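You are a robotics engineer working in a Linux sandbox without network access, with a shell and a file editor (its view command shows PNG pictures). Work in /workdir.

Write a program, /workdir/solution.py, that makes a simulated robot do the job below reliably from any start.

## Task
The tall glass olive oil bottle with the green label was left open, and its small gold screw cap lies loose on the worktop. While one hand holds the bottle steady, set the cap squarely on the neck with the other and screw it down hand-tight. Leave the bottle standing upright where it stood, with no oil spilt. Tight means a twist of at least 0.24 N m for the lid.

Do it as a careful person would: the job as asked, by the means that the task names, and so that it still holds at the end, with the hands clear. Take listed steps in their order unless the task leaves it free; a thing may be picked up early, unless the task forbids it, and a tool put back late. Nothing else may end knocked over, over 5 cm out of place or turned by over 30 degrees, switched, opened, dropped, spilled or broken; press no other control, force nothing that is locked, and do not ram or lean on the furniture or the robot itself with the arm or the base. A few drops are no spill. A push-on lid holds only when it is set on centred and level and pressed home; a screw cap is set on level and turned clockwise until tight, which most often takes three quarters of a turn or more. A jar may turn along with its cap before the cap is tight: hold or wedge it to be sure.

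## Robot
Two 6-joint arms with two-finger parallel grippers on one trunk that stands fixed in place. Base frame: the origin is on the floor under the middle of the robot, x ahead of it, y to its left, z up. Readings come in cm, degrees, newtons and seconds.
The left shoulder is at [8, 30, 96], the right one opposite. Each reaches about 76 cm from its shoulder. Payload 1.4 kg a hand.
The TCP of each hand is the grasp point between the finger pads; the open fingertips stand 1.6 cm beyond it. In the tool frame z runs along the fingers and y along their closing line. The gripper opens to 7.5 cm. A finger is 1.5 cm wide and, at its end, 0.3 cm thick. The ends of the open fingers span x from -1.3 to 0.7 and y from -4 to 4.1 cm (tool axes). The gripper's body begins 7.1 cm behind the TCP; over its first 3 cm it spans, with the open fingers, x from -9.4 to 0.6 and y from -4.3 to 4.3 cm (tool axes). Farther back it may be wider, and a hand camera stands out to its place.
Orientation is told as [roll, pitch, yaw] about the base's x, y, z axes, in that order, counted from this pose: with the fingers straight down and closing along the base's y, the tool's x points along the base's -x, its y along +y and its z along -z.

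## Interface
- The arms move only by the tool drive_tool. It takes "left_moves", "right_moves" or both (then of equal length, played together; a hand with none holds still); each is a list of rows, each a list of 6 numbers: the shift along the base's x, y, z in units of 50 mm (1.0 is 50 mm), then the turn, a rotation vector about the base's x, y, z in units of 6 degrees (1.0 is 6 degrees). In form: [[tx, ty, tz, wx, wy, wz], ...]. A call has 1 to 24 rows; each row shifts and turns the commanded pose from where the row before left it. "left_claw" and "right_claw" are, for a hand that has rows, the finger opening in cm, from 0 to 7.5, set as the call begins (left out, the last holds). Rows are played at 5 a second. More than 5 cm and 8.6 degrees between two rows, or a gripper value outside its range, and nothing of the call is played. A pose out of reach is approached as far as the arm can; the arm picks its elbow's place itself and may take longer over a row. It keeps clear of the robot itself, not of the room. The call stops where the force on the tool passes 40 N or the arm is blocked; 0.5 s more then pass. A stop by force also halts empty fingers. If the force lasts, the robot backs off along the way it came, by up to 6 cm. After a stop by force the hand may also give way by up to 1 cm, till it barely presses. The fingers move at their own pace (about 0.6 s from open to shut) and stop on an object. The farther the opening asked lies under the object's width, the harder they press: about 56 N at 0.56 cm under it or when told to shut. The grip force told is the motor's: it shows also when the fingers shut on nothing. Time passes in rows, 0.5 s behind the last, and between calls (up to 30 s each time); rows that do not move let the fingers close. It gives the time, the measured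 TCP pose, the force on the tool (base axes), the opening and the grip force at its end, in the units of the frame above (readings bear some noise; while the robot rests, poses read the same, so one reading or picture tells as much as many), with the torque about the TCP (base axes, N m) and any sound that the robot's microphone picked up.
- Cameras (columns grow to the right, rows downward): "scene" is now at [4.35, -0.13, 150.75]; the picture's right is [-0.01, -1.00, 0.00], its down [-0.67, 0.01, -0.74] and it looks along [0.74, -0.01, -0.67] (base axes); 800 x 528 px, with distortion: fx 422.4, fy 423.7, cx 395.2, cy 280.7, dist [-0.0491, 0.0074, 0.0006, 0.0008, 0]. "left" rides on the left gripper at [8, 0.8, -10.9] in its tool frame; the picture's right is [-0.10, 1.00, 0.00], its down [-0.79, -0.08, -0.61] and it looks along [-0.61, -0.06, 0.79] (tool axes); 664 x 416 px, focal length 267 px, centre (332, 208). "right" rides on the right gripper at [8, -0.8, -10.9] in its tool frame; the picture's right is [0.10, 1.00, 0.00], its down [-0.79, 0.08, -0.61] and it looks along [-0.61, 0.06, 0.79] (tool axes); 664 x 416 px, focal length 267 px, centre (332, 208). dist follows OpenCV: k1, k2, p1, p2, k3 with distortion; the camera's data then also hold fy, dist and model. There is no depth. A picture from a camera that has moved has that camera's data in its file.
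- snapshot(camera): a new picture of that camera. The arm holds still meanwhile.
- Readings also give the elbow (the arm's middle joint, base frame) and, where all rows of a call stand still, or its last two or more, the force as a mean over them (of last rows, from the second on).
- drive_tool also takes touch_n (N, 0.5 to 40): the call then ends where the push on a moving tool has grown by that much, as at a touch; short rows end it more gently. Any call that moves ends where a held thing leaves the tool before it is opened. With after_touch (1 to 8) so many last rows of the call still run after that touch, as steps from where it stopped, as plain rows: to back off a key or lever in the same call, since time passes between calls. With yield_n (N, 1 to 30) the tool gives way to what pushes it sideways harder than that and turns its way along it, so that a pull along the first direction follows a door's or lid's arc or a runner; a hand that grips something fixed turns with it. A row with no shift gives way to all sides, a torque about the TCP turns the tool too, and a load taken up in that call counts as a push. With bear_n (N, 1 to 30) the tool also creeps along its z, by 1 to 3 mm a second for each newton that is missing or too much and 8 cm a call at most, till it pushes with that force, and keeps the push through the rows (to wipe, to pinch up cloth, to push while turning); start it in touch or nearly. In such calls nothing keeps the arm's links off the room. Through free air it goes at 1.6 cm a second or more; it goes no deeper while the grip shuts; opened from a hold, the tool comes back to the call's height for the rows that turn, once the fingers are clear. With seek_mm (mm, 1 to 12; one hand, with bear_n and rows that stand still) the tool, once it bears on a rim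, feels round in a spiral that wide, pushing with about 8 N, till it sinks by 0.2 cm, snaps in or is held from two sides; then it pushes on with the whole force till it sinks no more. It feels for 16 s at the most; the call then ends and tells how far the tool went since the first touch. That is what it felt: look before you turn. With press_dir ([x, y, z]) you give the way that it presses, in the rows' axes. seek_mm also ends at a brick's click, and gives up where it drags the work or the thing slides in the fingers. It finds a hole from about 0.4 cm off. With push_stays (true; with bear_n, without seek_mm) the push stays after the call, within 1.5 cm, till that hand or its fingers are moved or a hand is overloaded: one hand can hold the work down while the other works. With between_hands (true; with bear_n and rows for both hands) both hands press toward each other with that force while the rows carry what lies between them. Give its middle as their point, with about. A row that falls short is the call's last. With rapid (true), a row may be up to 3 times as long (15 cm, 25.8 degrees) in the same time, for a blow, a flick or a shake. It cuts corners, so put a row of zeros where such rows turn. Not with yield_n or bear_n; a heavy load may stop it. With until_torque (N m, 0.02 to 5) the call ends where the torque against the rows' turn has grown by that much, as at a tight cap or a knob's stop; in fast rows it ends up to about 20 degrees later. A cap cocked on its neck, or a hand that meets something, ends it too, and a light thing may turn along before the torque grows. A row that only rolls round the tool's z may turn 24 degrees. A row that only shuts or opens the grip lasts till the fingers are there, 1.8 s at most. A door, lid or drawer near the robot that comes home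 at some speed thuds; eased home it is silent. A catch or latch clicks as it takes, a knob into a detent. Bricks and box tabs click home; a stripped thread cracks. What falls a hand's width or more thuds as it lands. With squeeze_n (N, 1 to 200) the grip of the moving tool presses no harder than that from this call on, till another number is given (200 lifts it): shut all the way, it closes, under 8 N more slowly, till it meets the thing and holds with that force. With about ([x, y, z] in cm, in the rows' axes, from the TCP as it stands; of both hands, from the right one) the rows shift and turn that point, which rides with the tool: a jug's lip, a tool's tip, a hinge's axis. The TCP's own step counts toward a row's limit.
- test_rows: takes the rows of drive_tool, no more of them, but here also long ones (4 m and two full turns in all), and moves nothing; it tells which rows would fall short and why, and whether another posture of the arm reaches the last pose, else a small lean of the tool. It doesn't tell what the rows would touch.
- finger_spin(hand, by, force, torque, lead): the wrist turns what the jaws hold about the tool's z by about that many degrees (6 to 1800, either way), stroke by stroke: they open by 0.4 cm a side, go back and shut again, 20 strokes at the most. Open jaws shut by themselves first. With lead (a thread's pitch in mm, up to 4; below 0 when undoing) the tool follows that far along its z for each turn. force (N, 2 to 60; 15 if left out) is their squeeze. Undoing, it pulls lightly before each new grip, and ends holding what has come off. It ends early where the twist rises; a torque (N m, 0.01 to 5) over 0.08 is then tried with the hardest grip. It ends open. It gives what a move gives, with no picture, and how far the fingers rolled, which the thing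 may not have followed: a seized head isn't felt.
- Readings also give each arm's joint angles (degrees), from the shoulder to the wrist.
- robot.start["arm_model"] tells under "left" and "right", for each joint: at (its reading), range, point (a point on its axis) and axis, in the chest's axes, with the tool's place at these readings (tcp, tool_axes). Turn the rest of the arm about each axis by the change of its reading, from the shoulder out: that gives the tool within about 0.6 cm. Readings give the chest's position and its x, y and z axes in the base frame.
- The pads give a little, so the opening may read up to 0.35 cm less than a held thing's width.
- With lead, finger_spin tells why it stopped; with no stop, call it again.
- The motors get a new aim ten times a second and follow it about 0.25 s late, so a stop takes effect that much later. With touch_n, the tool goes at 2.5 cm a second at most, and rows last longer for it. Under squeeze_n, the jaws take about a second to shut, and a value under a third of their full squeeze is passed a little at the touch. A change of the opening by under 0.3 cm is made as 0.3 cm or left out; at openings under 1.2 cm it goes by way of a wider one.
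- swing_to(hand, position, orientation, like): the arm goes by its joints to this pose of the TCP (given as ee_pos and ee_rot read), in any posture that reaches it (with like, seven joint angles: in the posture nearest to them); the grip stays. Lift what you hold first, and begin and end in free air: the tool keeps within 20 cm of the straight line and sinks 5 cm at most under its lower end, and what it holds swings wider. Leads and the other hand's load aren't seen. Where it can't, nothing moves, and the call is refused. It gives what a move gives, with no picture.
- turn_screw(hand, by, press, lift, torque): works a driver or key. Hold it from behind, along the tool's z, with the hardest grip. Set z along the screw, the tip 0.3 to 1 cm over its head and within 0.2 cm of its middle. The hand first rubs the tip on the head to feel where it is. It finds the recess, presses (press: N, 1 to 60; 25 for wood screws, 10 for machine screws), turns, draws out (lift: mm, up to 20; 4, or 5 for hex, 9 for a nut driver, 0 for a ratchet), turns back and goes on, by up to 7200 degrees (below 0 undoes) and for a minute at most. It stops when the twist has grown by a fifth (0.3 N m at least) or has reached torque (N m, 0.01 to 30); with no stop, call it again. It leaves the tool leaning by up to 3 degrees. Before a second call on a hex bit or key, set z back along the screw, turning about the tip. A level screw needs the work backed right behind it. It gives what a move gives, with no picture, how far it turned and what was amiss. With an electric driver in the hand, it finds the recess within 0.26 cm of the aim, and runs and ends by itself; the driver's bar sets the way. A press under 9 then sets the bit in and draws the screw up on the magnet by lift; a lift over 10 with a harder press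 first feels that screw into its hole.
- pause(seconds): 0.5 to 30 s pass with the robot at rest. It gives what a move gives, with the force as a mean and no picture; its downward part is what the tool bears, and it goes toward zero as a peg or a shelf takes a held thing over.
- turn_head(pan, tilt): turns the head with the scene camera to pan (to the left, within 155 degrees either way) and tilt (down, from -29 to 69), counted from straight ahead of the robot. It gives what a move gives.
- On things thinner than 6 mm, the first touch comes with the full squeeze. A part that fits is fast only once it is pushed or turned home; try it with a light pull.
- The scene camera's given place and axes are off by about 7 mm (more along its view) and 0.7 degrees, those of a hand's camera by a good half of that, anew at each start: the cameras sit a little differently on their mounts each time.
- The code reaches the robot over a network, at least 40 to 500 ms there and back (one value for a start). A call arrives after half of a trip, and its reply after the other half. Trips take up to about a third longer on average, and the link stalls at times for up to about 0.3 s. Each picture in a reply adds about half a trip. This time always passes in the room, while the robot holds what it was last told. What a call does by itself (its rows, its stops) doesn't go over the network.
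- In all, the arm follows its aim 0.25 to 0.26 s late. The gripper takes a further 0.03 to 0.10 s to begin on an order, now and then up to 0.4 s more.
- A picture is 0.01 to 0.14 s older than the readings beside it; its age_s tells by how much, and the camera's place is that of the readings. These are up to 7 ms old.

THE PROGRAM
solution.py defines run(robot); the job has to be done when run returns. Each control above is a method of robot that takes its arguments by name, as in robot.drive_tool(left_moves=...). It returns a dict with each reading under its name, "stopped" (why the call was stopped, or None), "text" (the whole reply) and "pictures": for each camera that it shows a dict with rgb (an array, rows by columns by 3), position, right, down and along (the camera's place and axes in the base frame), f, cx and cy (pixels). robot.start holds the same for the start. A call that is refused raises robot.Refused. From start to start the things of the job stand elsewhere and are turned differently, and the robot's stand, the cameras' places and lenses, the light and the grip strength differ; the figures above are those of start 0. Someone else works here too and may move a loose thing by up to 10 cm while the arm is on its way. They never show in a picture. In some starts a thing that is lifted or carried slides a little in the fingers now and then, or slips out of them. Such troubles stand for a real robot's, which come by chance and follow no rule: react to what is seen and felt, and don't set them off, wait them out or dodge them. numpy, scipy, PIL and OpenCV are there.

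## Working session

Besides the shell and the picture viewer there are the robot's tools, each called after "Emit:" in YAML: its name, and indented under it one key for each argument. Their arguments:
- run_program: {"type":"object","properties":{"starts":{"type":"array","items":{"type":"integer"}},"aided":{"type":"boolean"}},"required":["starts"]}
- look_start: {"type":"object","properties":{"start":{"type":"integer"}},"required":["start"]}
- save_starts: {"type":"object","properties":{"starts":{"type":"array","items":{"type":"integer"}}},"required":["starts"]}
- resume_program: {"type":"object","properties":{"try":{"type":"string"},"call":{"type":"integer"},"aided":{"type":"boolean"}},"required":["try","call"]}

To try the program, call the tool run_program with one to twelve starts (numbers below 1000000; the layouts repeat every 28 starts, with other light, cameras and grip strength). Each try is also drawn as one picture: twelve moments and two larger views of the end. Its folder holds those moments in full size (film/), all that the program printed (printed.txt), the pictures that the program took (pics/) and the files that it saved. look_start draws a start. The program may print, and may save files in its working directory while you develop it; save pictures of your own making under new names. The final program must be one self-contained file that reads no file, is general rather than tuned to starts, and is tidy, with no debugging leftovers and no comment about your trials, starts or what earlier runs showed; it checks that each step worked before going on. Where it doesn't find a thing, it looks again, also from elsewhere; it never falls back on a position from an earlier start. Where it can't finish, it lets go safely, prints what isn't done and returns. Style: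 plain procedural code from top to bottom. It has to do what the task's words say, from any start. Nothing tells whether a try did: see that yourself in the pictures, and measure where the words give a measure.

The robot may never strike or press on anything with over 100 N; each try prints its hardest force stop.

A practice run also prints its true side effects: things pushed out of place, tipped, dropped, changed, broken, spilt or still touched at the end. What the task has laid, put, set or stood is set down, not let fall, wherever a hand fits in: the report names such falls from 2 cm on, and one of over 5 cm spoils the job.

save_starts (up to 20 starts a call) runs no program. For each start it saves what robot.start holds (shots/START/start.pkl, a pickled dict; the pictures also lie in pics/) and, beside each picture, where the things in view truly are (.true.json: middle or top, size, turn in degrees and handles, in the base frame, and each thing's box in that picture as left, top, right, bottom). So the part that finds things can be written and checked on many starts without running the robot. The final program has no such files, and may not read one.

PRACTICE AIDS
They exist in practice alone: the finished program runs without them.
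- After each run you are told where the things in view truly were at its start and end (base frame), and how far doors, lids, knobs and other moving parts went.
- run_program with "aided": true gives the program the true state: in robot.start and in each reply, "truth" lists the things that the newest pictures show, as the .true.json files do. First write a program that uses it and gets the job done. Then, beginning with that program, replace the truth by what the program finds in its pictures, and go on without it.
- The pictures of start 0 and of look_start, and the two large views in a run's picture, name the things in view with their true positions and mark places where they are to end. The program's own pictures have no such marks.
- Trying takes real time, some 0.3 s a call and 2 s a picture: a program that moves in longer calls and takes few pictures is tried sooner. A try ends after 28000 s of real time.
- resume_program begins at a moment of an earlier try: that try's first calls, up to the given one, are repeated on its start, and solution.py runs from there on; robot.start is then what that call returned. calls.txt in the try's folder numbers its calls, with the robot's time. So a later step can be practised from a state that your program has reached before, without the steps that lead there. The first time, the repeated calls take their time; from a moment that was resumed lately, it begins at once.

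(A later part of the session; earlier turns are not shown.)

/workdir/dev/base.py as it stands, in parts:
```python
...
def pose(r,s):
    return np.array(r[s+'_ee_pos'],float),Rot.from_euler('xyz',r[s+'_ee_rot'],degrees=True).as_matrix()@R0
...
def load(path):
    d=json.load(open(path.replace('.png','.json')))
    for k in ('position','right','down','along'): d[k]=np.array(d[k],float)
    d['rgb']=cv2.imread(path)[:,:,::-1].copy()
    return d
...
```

View /tmp/a.png

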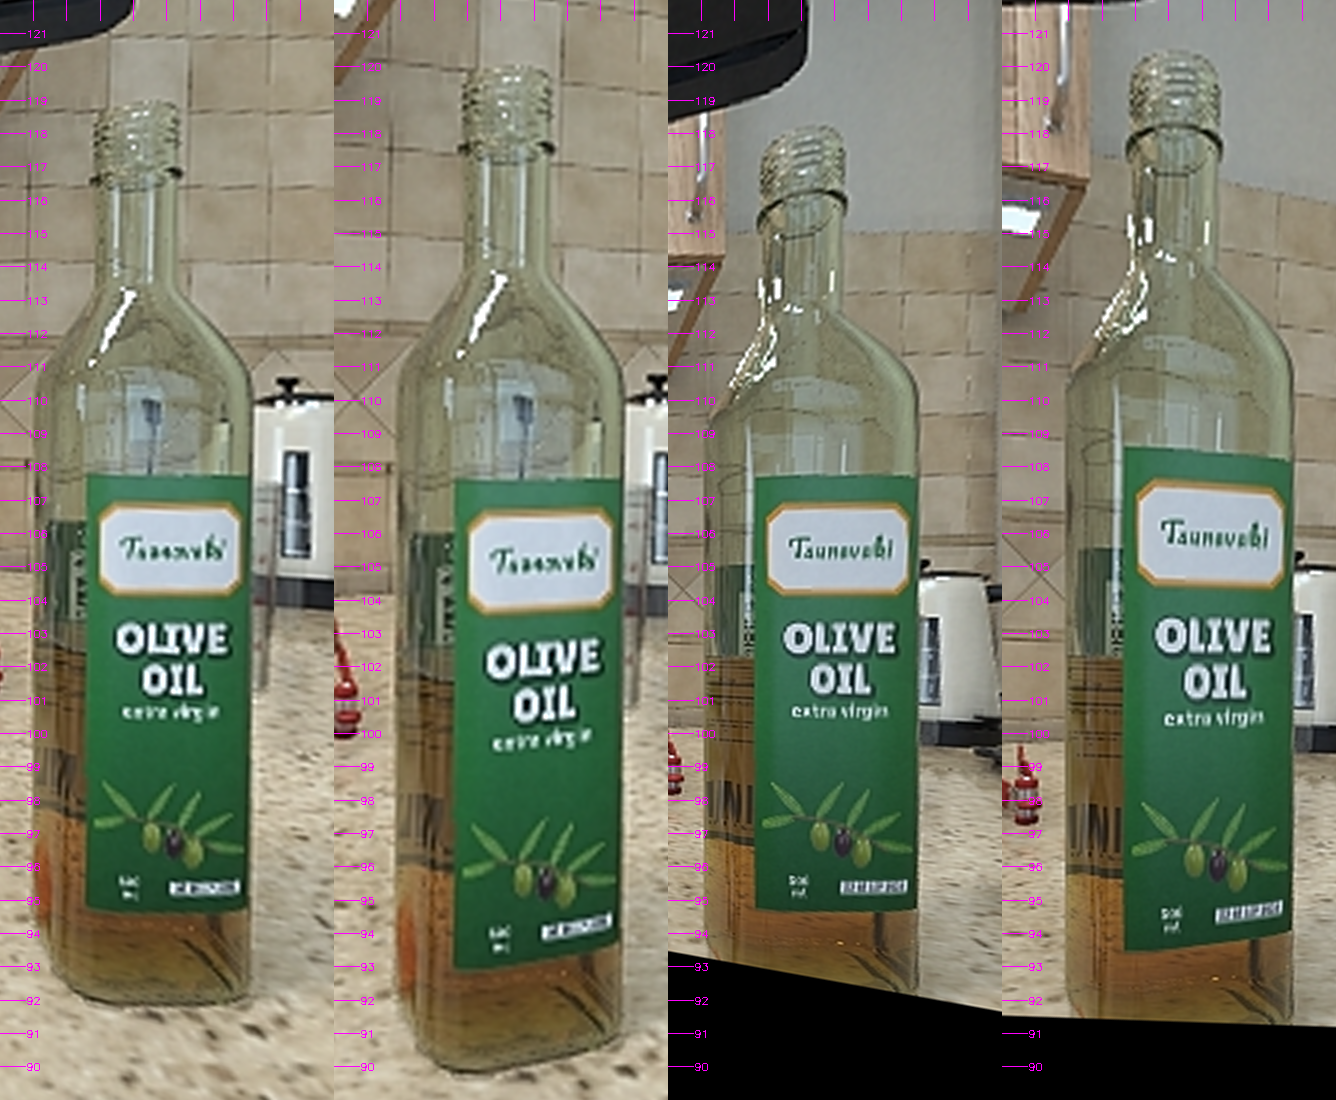

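```bash
cd /workdir/dev; cat > an4.py <<'E'
from base import *
rows=[]
for st in (0,11,17,2):
    L=pickle.load(open(f'../runs/005_start{st}/log.pkl','rb'));P=[e for e in L if e['kind']=='pic' and e['cam']=='left']
    t=[]
    for e in (P[-3],P[-1]):
        im=e['p']['rgb'][20:240,250:410]
        Lg=np.log(im.astype(np.float32)+8);tint=Lg[...,1]-(Lg[...,0]+Lg[...,2])/2
        g=lambda a:cv2.cvtColor(np.clip(a,0,255).astype(np.uint8),cv2.COLOR_GRAY2RGB)
        y=Lg.mean(2);gm=np.hypot(cv2.Sobel(y,-1,1,0),cv2.Sobel(y,-1,0,1))
        t+=[im,g(tint*1200+60),g(gm*200)]
    rows.append(np.hstack(t))
cv2.imwrite('/tmp/a.png',cv2.resize(np.vstack(rows),None,fx=1.8,fy=1.8,interpolation=cv2.INTER_CUBIC)[:,:,::-1])
E
python3 an4.py
```

```text
(no output)
```

View /tmp/a.png

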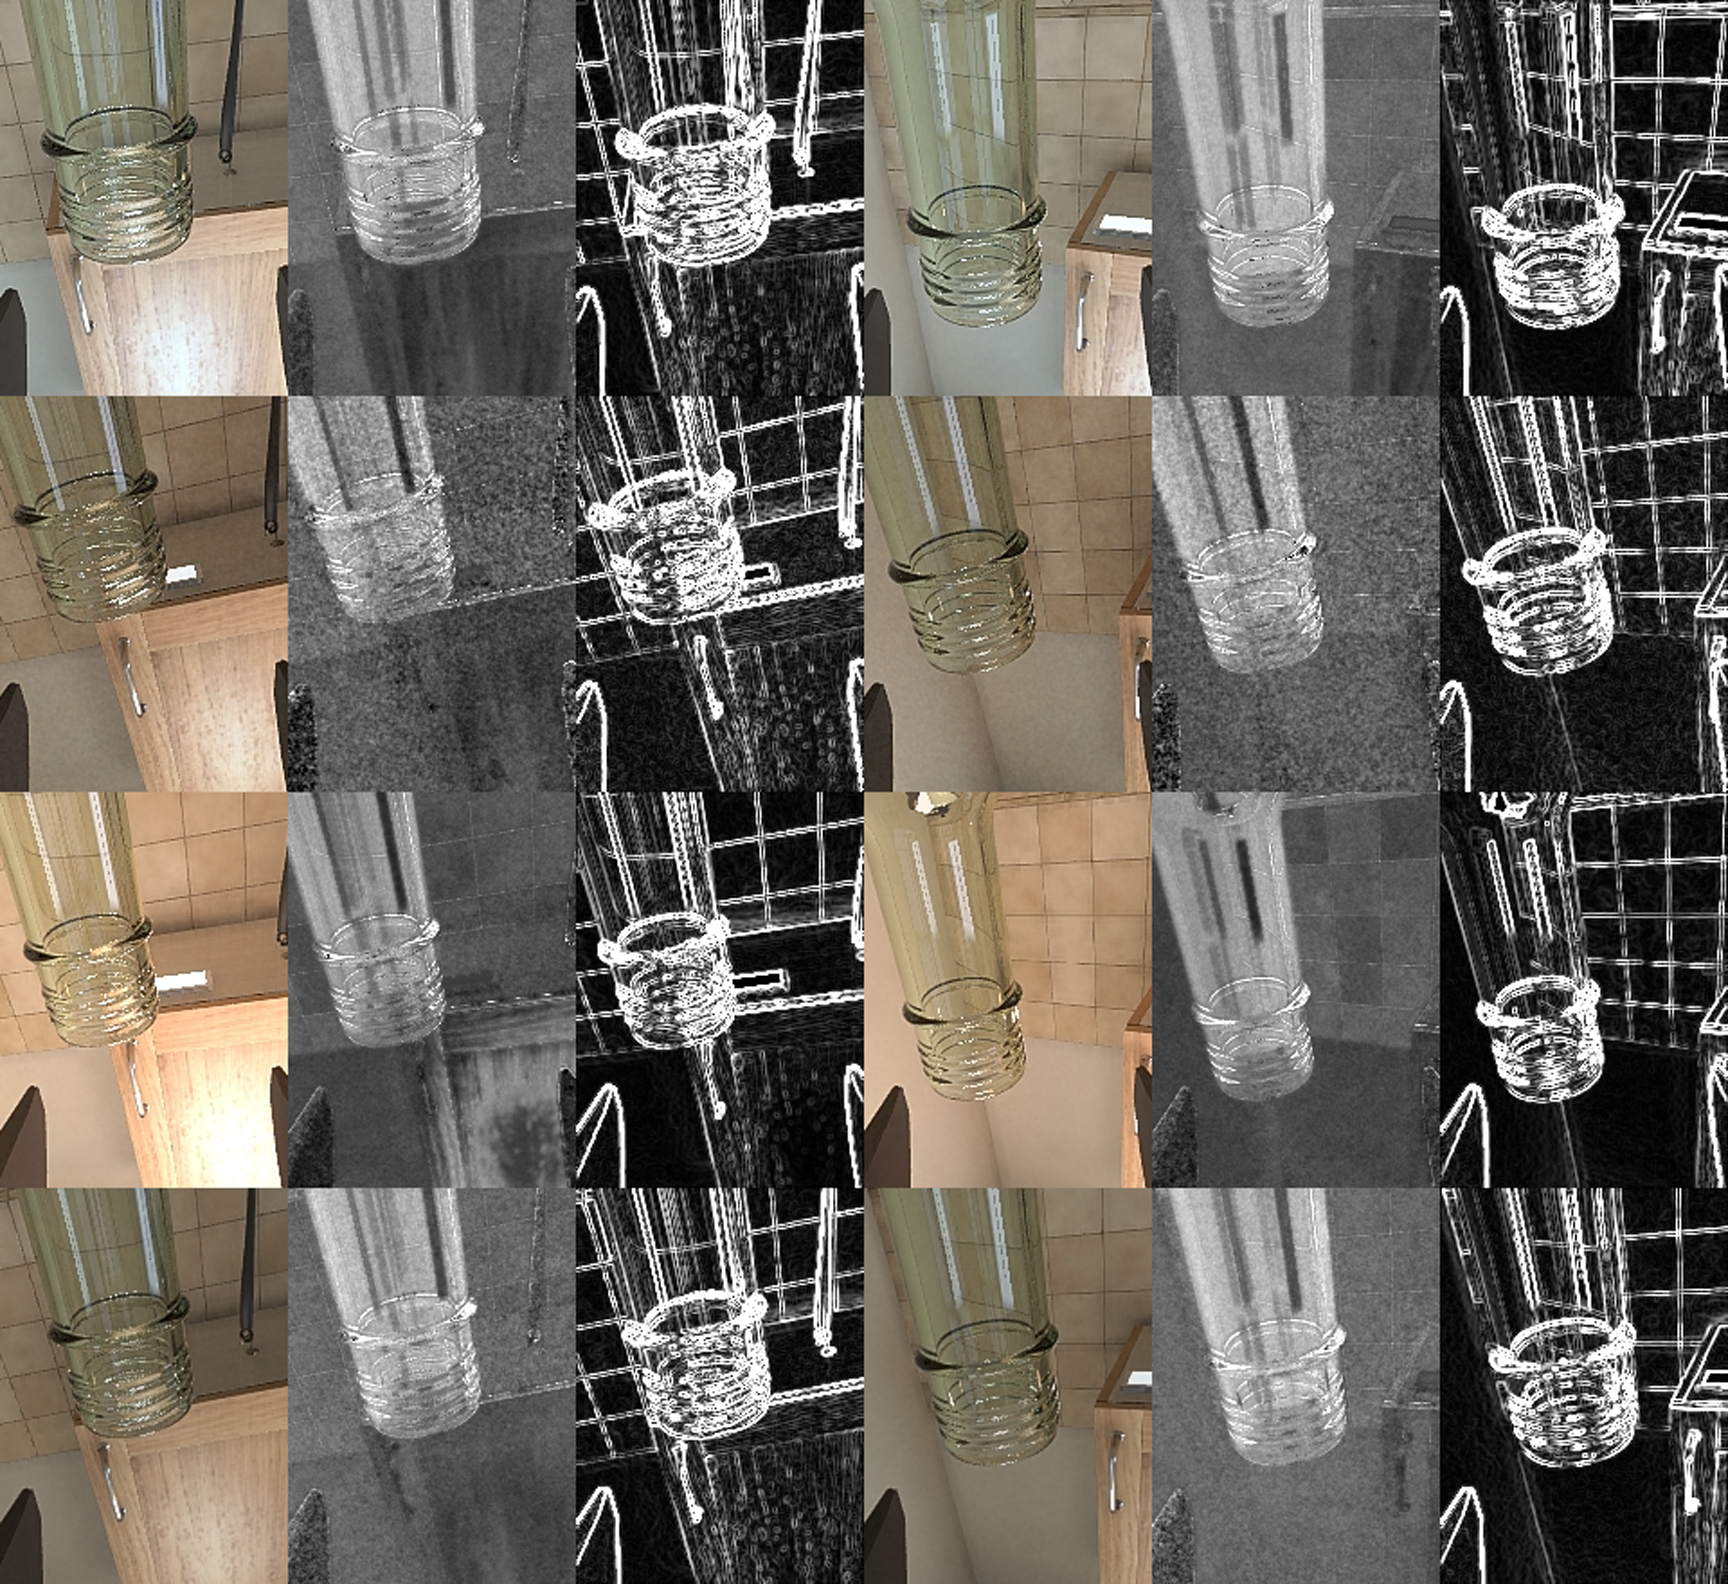

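```bash
cd /workdir/dev; cat > an5.py <<'E'
from base import *
rows=[]
def feats(im):
    Lg=np.log(im.astype(np.float32)+8);gb=Lg[...,1]-Lg[...,2];rb=Lg[...,0]-Lg[...,2]
    g=lambda a:cv2.cvtColor(np.clip(a,0,255).astype(np.uint8),cv2.COLOR_GRAY2RGB)
    return [im,g(gb*200+20),g(rb*150+20)]
for st in (11,2):
    L=pickle.load(open(f'../runs/005_start{st}/log.pkl','rb'));P=[e for e in L if e['kind']=='pic' and e['cam']=='right']
    t=[]
    for e in (P[9],P[13]): t+=feats(e['p']['rgb'][145:265,285:395])
    rows.append(np.hstack(t))
rows.append(np.hstack(sum([feats(load(f'../runs/004_start9/pics/{n}_right.png')['rgb'][145:265,285:395]) for n in('056','062')],[])))
cv2.imwrite('/tmp/a.png',cv2.resize(np.vstack(rows),None,fx=2.6,fy=2.6,interpolation=cv2.INTER_CUBIC)[:,:,::-1])
E
python3 an5.py
```

```text
(no output)
```

View /tmp/a.png

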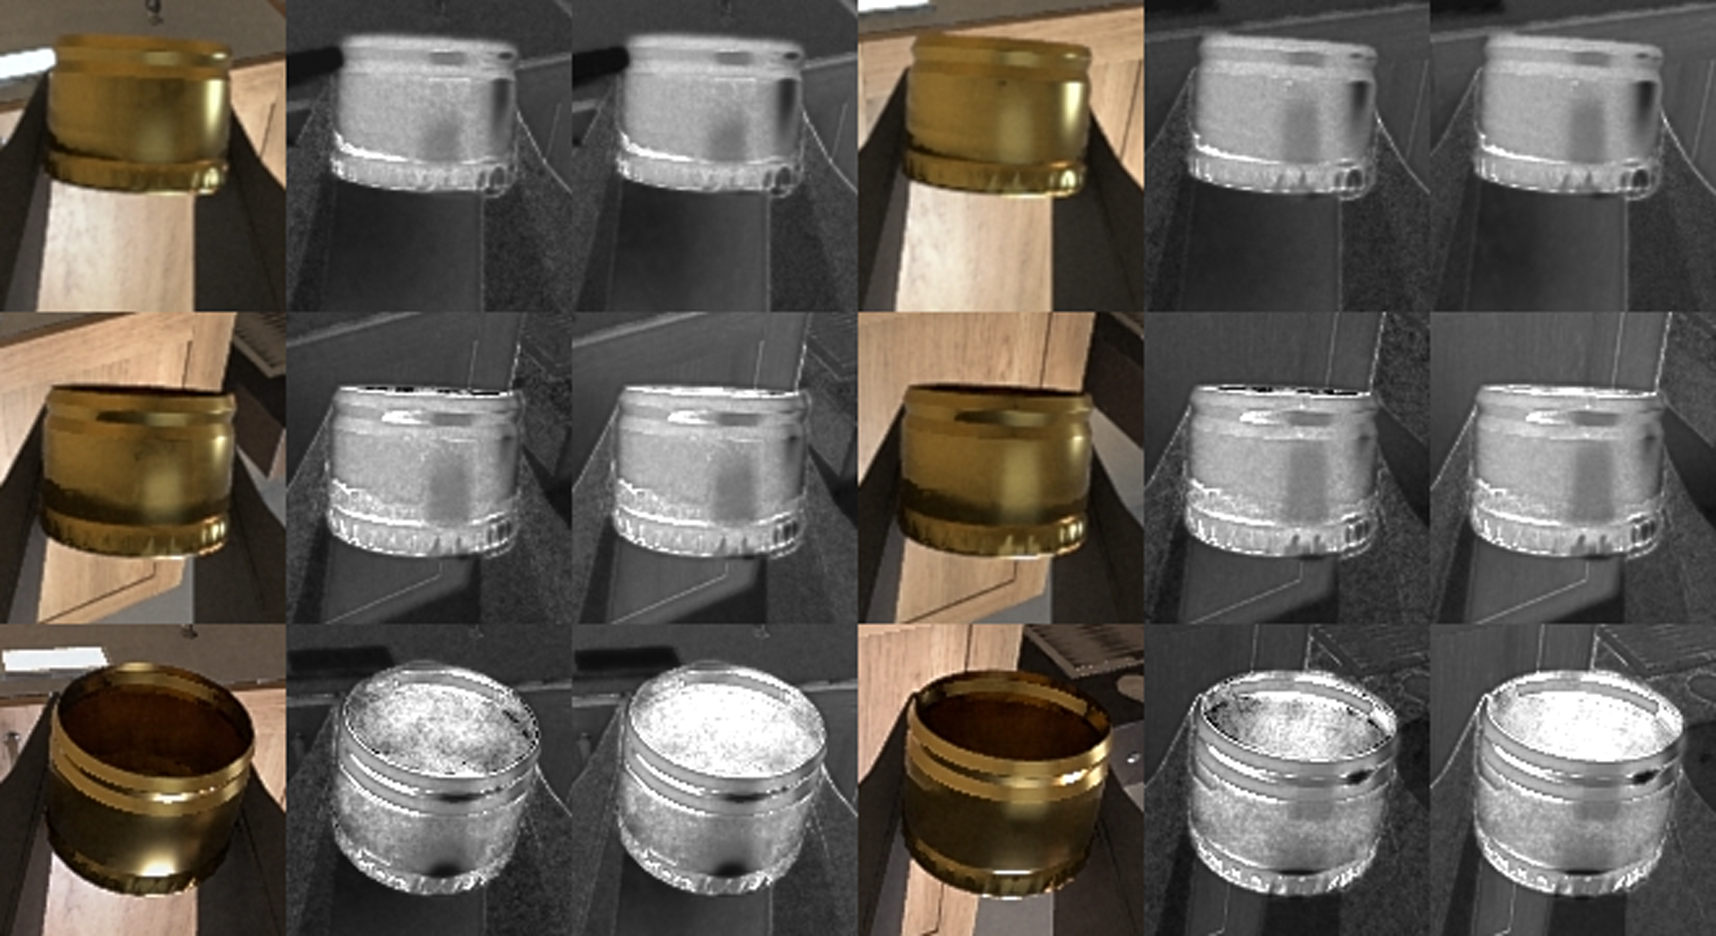

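```bash
cd /workdir/dev; cat > an6.py <<'E'
from base import *
tiles=[]
for side in ('left','right'):
    T=[];M=[]
    for i in range(40):
        s=pickle.load(open(f'../shots/{i}/start.pkl','rb'));p=s['pictures'][side]
        P,R=pose(s,side);A_=np.array([p['right'],p['down'],p['along']]).T
        M.append(np.r_[R.T@(p['position']-P),(R.T@A_).T.ravel()])
        im=cv2.GaussianBlur(p['rgb'],(0,0),0.7).astype(float);r=im[...,0]
        t=[]
        for x0 in (262,404):
            w=r[150:230,x0-22:x0+22];dark=np.percentile(w[-15:],20);bg=np.percentile(w,75)
            m=(w<(dark+bg)/2).astype(np.uint8);m=cv2.morphologyEx(m,cv2.MORPH_OPEN,np.ones((3,3)))
            n,lab,st,_=cv2.connectedComponentsWithStats(m);k=1+st[1:,4].argmax();ys,xs=np.where(lab==k);top=ys.min()
            t+=[xs[ys<=top+2].mean()+x0-22,top+150]
        T.append(t)
        if i<10: tiles.append(np.hstack([p['rgb'][150:230,235:285],p['rgb'][150:230,380:430]]))
    T=np.array(T);M=np.array(M);med=np.median(T,0);print(side,med,np.median(np.abs(T-med),0)*1.48,M.mean(0).round(4).tolist(),M.std(0).max())
    o=M.mean(0)[:3];Ax=M.mean(0)[3:].reshape(3,3)
    d=np.c_[(med.reshape(2,2)-[332,208])/267,[1,1]]@Ax
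    print([o+d[k]*(1.5-o[2])/d[k,2] for k in(0,1)])
cv2.imwrite('/tmp/a.png',cv2.resize(np.vstack([np.hstack(tiles[:10]),np.hstack(tiles[10:])]),None,fx=1.9,fy=1.9,interpolation=cv2.INTER_CUBIC)[:,:,::-1])
E
python3 an6.py
```

```text
left [259.8  181.5  405.25 162.5 ] [ 5.77  6.66  7.5  18.5 ] [8.0145, 0.7878, -10.9481, -0.0977, 0.9952, 0.0001, -0.7869, -0.0771, -0.6122, -0.6093, -0.0599, 0.7907] 0.05885659111719746
[array([ 0.63, -3.91,  1.5 ]), array([1.03, 3.93, 1.5 ])]
right [259.96 169.   404.34 181.5 ] [4.44 4.44 5.7  3.7 ] [8.0153, -0.7883, -10.9648, 0.0976, 0.9952, 0.0001, -0.787, 0.0772, -0.6121, -0.6091, 0.0597, 0.7908] 0.06519865884596457
[array([ 0.64, -3.91,  1.5 ]), array([0.63, 3.92, 1.5 ])]
```

View /tmp/a.png

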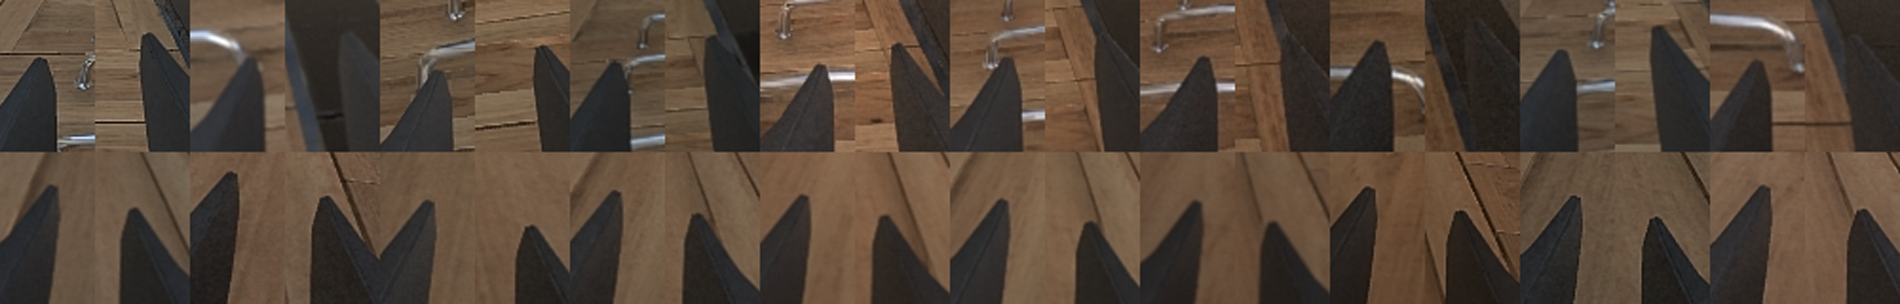

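```bash
cd /workdir; ls; ls dev runs; cat dev/base.py
```

```text
dev
pics
runs
shots
solution.py
start0
dev:
an1.py
an2.py
an3.py
an4.py
an5.py
an6.py
base.py
cam.py
e1.py
e2.py
e3.py
kin.py
mont.py
vp.py

runs:
003_start0
004_start9
005_start0
005_start11
005_start17
005_start2
import numpy as np, cv2, json
from scipy.spatial.transform import Rotation as Rot
np.set_printoptions(suppress=True,precision=2,linewidth=200)
R0=np.diag([-1.,1,-1])
def hand(yaw,tilt,roll=0):
    return Rot.from_euler('z',yaw,degrees=True).as_matrix()@Rot.from_euler('y',tilt-90,degrees=True).as_matrix()@R0@Rot.from_euler('z',roll,degrees=True).as_matrix()
def pose(r,s):
    return np.array(r[s+'_ee_pos'],float),Rot.from_euler('xyz',r[s+'_ee_rot'],degrees=True).as_matrix()@R0
def ang(R):
    z=R[:,2];yaw=np.degrees(np.arctan2(z[1],z[0]));tilt=-np.degrees(np.arcsin(z[2]))
    return np.array([yaw,tilt,Rot.from_matrix(hand(yaw,tilt).T@R).as_rotvec(degrees=True)[2]])
class A:
    verbose=False
    def __init__(s,robot):
        s.robot=robot;s.log=[dict(kind='start',r=robot.start)];s.r=robot.start;s.cmd={k:pose(robot.start,k) for k in('left','right')}
    def show(s,tag,sides):
        r=s.r
        for k in sides:
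            p,R=pose(r,k)
            f=lambda v,n=1:' '.join(f'{x:.{n}f}' for x in v)
            print(f"{tag} {k[0]} t{r['time']} p {f(p,2)} a {f(ang(R))} e {f(p-s.cmd[k][0],2)} | {f(ang(R)-ang(s.cmd[k][1]))} F {f(r[k+'_ft_force'],0)} T {f(r[k+'_wrist_torque'],2)} w {r[k+'_grip_width']} {r[k+'_finger_force']}",(' q '+f(np.array(r[k+'_joint angles'])[[0,1,3,4,5,6]])) if s.verbose else '',r['stopped'] or '',*[l for l in r['text'].split('\n') if not l.startswith(('time','left','right','chest','head'))])
    def go(s,tag='',step=3,n=None,still=0,**kw):
        tg={k:kw.pop(k) for k in('left','right') if k in kw}
        d={}
        for k,(p,R) in tg.items():
            p0,R0_=s.cmd[k]
            p=p0 if p is None else np.array(p,float);R=R0_ if R is None else R
            d[k]=(p-p0,Rot.from_matrix(R@R0_.T).as_rotvec(degrees=True));s.cmd[k]=(p,R)
        n=n or max(1,int(np.ceil(max(max(np.linalg.norm(a)/step,np.linalg.norm(b)/(step*2)) for a,b in d.values()))))
        for k,(a,b) in d.items(): kw[k+'_moves']=[list(np.r_[a/5,b/6]/n)]*n+[[0.]*6]*still
        s.r=s.robot.drive_tool(**kw)
        s.show(tag,tg);s.log.append(dict(kind='move',tag=tag,r={k:v for k,v in s.r.items() if k!='pictures'},cmd=dict(s.cmd),sides=list(tg)));return s.r
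    def snap(s,c):
        r=s.robot.snapshot(camera=c);s.T=truth(r) if 'truth' in r else {};s.log.append(dict(kind='pic',cam=c,p=r['pictures'][c],r={k:v for k,v in s.r.items() if k!='pictures'},T=s.T));return r['pictures'][c]
    def lid(s,c='scene'):
        s.snap(c)
        print('   truth',*[(k[:5],v['centre'],v['yaw'],v['tilt'],{a:b for a,b in v.items() if a not in('name','centre','size','yaw','tilt','foot_top_z')} or '') for k,v in s.T.items() if k in('lid','olive oil bottle')])
        return np.array(s.T['lid']['centre']) if 'lid' in s.T else None
def truth(r):
    t=r['truth']
    if isinstance(t,dict): t=t.get('things',t)
    return {x['name']:x for x in t}
import numpy as np, cv2, json, pickle
def load(path):
    d=json.load(open(path.replace('.png','.json')))
    for k in ('position','right','down','along'): d[k]=np.array(d[k],float)
    d['rgb']=cv2.imread(path)[:,:,::-1].copy()
    return d
def Kd(p):
    return np.array([[p['f'],0,p['cx']],[0,p.get('fy',p['f']),p['cy']],[0,0,1.]]),np.array(p.get('dist',[0]*5),float)
def proj(p,X):
    X=np.atleast_2d(np.array(X,float))
    A=np.array([p['right'],p['down'],p['along']]);c=(X-p['position'])@A.T
    K,d=Kd(p)
    return cv2.projectPoints(c,np.zeros(3),np.zeros(3),K,d)[0][:,0]
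def ray(p,uv):
    K,d=Kd(p);n=cv2.undistortPoints(np.array(uv,float).reshape(-1,1,2),K,d)[:,0]
    A=np.array([p['right'],p['down'],p['along']])
    return np.c_[n,np.ones(len(n))]@A
def onz(p,uv,z):
    r=ray(p,uv);return p['position']+r*((z-p['position'][2])/r[:,2])[:,None]
def ortho(p,x0,x1,y0,y1,z,res):
    xs=np.arange(x1,x0,-res);ys=np.arange(y1,y0,-res)
    X,Y=np.meshgrid(xs,ys,indexing='ij')
    uv=proj(p,np.c_[X.ravel(),Y.ravel(),np.full(X.size,z)]).reshape(X.shape+(2,)).astype(np.float32)
    return cv2.remap(p['rgb'],uv[...,0],uv[...,1],cv2.INTER_CUBIC)

from scipy.spatial.transform import Rotation as Rot
def lines(p,hand=True):
    g=cv2.cvtColor(p['rgb'],cv2.COLOR_RGB2GRAY)
    L=cv2.createLineSegmentDetector().detect(g)[0][:,0].astype(float)
    ln=np.hypot(L[:,2]-L[:,0],L[:,3]-L[:,1])
    keep=ln>14
    if hand:
        m=(L[:,:2]+L[:,2:])/2
        keep&=~((m[:,1]>155)&(np.abs(m[:,0]-335)<60+(m[:,1]-130)*1.15))
    L=L[keep];ln=ln[keep]
    a=ray(p,L[:,:2]);b=ray(p,L[:,2:])
    a/=np.linalg.norm(a,axis=1)[:,None];b/=np.linalg.norm(b,axis=1)[:,None]
    n=np.cross(a,b);n/=np.linalg.norm(n,axis=1)[:,None]
    m=a+b;m/=np.linalg.norm(m,axis=1)[:,None]
    return L,ln,n,m
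def manhattan(p,hand=True):
    L,ln,n,m=lines(p,hand)
    best=None
    g=np.arange(-9,9.1,1.5)
    G=np.array(np.meshgrid(g,g,g)).reshape(3,-1).T
    Rs=Rot.from_rotvec(G,degrees=True).as_matrix()
    e=np.abs(np.einsum('kij,nj->kni',Rs,n)).min(2)
    sc=(np.exp(-(e/0.02)**2)*ln).sum(1)
    R=Rs[sc.argmax()]
    for s in (0.03,0.02,0.015,0.01,0.01,0.007,0.007,0.007):
        nn=n@R.T;k=np.abs(nn).argmin(1);e=nn[np.arange(len(nn)),k]
        J=np.cross(nn,np.eye(3)[k]);sig=np.hypot(s,0.3/ln)
        w=ln/sig**2/(1+(e/sig)**2)**2/40
        H=(J*w[:,None]).T@J+np.eye(3)*100
        R=Rot.from_rotvec(-np.linalg.solve(H,(J*w[:,None]).T@e)).as_matrix()@R
    return R,np.degrees(np.sqrt(np.diag(np.linalg.inv(H)))),(L,k,np.abs(e)<2*sig)

def tilt_err(a,k):
    p=a.snap(k);R,sd,_=manhattan(p);Rm=pose(a.r,k)[1]
    d=ang(R@Rm)-ang(Rm);print('   true-read angles',k,d,sd);return d

def gold_pos(p,guess):
    L=np.log(cv2.GaussianBlur(p['rgb'],(0,0),0.8).astype(np.float32)+8)
    gb=L[...,1]-L[...,2];gr=L[...,1]-L[...,0]
    m=((gb>0.58)&(gr<0)&(gr>-0.5)).astype(np.uint8)
    m=cv2.morphologyEx(cv2.morphologyEx(m,cv2.MORPH_OPEN,np.ones((3,3))),cv2.MORPH_CLOSE,np.ones((5,5)))
    n,lab,st,ce=cv2.connectedComponentsWithStats(m)
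    uv=proj(p,guess)[0];d=np.linalg.norm(ce-uv,axis=1)+1e4*(st[:,4]<100)+1e4*(np.arange(n)==0);k=d.argmin()
    r=ray(p,ce[k])[0]
    return p['position']+r*3.25*p['f']/st[k,2]
def azim(side,p):
    return np.degrees(np.arctan2(p[1]-(30 if side=='left' else -30),p[0]-6))
def uvec(az): return np.array([np.cos(np.radians(az)),np.sin(np.radians(az)),0])
```

```bash
cd /workdir; cat dev/e3.py; cat dev/an1.py; cat dev/an6.py | head -120
```

```text
def run(robot):
    a=A(robot)
    try: go(a,robot)
    finally: pickle.dump(a.log,open('log.pkl','wb'))
def go(a,robot):
    T=truth(robot.start)
    b=np.array(T['olive oil bottle']['centre']);c=np.array(T['lid']['centre'])
    a.go('up',left=((36,28,105),hand(0,70)),right=((36,-28,105),hand(0,70)))
    a.snap('left');a.snap('right')
    az=azim('right',c);u=uvec(az)
    al=azim('left',b);ar=azim('right',b)
    a.go('fw',left=(b-20*uvec(al)+(0,0,4),hand(al,35)),right=(c-14*u+(0,0,14),hand(az,40)))
    a.snap('left');c1=gold_pos(a.snap('right'),c)
    a.go('near',right=(c1-4*u+(0,0,5),hand(az,35)));c2=gold_pos(a.snap('right'),c1);print(c,c1,c2)
    a.go('over',right=(c2+(0,0,2),hand(az,32)));a.snap('right')
    a.go('dn',right=(c2+(0,0,-1),None),still=2);a.snap('right')
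    a.go('close',right=(None,None),right_claw=0,squeeze_n=30,still=2);a.lid('right')
    a.go('lift',right=(c2+(0,0,5),None));a.lid('right')
    for dx,dy,z,y,t,r in [(-3,0,104,0,30,0),(-5,0,104,0,10,0),(-5,0,104,0,-5,0),(-5,0,112,25,0,0),(-5,0,112,-25,0,0),(-5,0,122,-25,0,0),(-5,0,122,0,0,0),(-5,0,122,25,0,0),(-15,0,122,0,20,0),(-15,0,122,0,20,25),(-15,0,122,0,20,-25),(-15,-10,112,0,40,0),(-12,0,126,0,-10,0)]:
        p=np.array([c[0]+dx,c[1]+dy,z]);a.go('p',right=(p,hand(azim('right',p)+y,t,r)));a.lid('right')
    a.go('away',right=((42,-28,110),hand(0,20)))
    for d,z,y,t in [(14,106,0,20),(10,102,15,5),(12,116,0,5),(8,122,0,0),(1,124,0,-5),(1,124,25,-5),(1,124,-25,-5),(1,124,0,-5)]:
        p=np.array([b[0],b[1],z])-d*uvec(al+y);a.go('l',left=(p,hand(al+y,t)));a.snap('left')
from base import *
from scipy.optimize import least_squares
import sys
IDX=[0,1,3,4,5,6]
def chain(m,q):
    R=np.eye(3);t=np.array([0,0,96.]);P=[];Ax=[]
    for j,i in enumerate(IDX):
        a=np.array(m['axis'][i]);a=a/np.linalg.norm(a);p=np.array(m['point'][i])
        P.append(R@p+t);Ax.append(R@a)
        Ri=Rot.from_rotvec(a*np.radians(q[j]-m['at'][i])).as_matrix()
        t=t+R@(p-Ri@p);R=R@Ri
    return R@np.array(m['tcp'])+t,R@np.array(m['tool_axes']).T,np.array(P),np.array(Ax)
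def grav(m,q):
    p,R,P,Ax=chain(m,q)
    C=[(P[1]+P[2])/2,(P[2]+P[3])/2,P[4],P[5]+R[:,2]*2];M=[1.3,1.0,0.6,0.9];first=[1,2,3,5]
    return np.array([sum(np.cross((c-P[j])/100,[0,0,-9.81*w])@Ax[j] for c,w,f in zip(C,M,first) if f>=j) for j in range(6)])
if __name__=='__main__':
  for st in (11,2,0,17):
    L=pickle.load(open(f'../runs/005_start{st}/log.pkl','rb'));S=L[0]['r']
    for side in ('right','left'):
        m=S['arm_model'][side];obs=[];mx=0
        for e in L:
            if e['kind']!='pic' or e['cam']!=side: continue
            q=np.array(e['r'][side+'_joint angles'])[IDX];p,R=pose(e['r'],side);pf,Rf,_,_=chain(m,q);mx=max(mx,np.linalg.norm(p-pf))
            Rc,sd,_=manhattan(e['p'])
            lid=np.array(e['T']['lid']['centre']) if side=='right' and 'lid' in e['T'] and e['T']['lid']['centre'][2]>94 else None
            if sd.max()<0.6: obs.append((q,p,R,Rc,sd,lid))
        for usek in (0,1):
            def res(x,pr=True):
                out=[];rr=[];rp=[]
                for q,p,R,Rc,sd,lid in obs:
                    d=x[:6]+usek*x[12:18]*grav(m,q)
                    p0,R0_,_,_=chain(m,q);p1,R1,_,_=chain(m,q+d)
                    D=R1@R0_.T;Rt=D@R;pt=p+p1-p0
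                    er=Rot.from_matrix(Rt@Rot.from_rotvec(x[6:9],degrees=True).as_matrix()@R.T@Rc.T).as_rotvec(degrees=True)
                    out+=list(er/np.hypot(sd,.1));rr.append(er)
                    if lid is not None: ep=pt+Rt@x[9:12]-lid;out+=list(ep/0.07);rp.append(ep)
                if not pr: return np.array(rr),np.array(rp)
                return np.r_[out,x[:6]/3,x[6:9]/0.4,x[9:12]/2,x[12:18]/1]
            r=least_squares(res,np.zeros(18),loss='soft_l1');rr,rp=res(r.x,False)
            print(st,side,len(obs),'fk',round(mx,2),'d',r.x[:6],'cam',r.x[6:9],'cap',r.x[9:12],'k',r.x[12:18] if usek else '','rms',np.median(np.abs(rr),0)*1.48,rp.std(0) if len(rp) else '')
from base import *
tiles=[]
for side in ('left','right'):
    T=[];M=[]
    for i in range(40):
        s=pickle.load(open(f'../shots/{i}/start.pkl','rb'));p=s['pictures'][side]
        P,R=pose(s,side);A_=np.array([p['right'],p['down'],p['along']]).T
        M.append(np.r_[R.T@(p['position']-P),(R.T@A_).T.ravel()])
        im=cv2.GaussianBlur(p['rgb'],(0,0),0.7).astype(float);r=im[...,0]
        t=[]
        for x0 in (262,404):
            w=r[150:230,x0-22:x0+22];dark=np.percentile(w[-15:],20);bg=np.percentile(w,75)
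            m=(w<(dark+bg)/2).astype(np.uint8);m=cv2.morphologyEx(m,cv2.MORPH_OPEN,np.ones((3,3)))
            n,lab,st,_=cv2.connectedComponentsWithStats(m);k=1+st[1:,4].argmax();ys,xs=np.where(lab==k);top=ys.min()
            t+=[xs[ys<=top+2].mean()+x0-22,top+150]
        T.append(t)
        if i<10: tiles.append(np.hstack([p['rgb'][150:230,235:285],p['rgb'][150:230,380:430]]))
    T=np.array(T);M=np.array(M);med=np.median(T,0);print(side,med,np.median(np.abs(T-med),0)*1.48,M.mean(0).round(4).tolist(),M.std(0).max())
    o=M.mean(0)[:3];Ax=M.mean(0)[3:].reshape(3,3)
    d=np.c_[(med.reshape(2,2)-[332,208])/267,[1,1]]@Ax
    print([o+d[k]*(1.5-o[2])/d[k,2] for k in(0,1)])
cv2.imwrite('/tmp/a.png',cv2.resize(np.vstack([np.hstack(tiles[:10]),np.hstack(tiles[10:])]),None,fx=1.9,fy=1.9,interpolation=cv2.INTER_CUBIC)[:,:,::-1])
```

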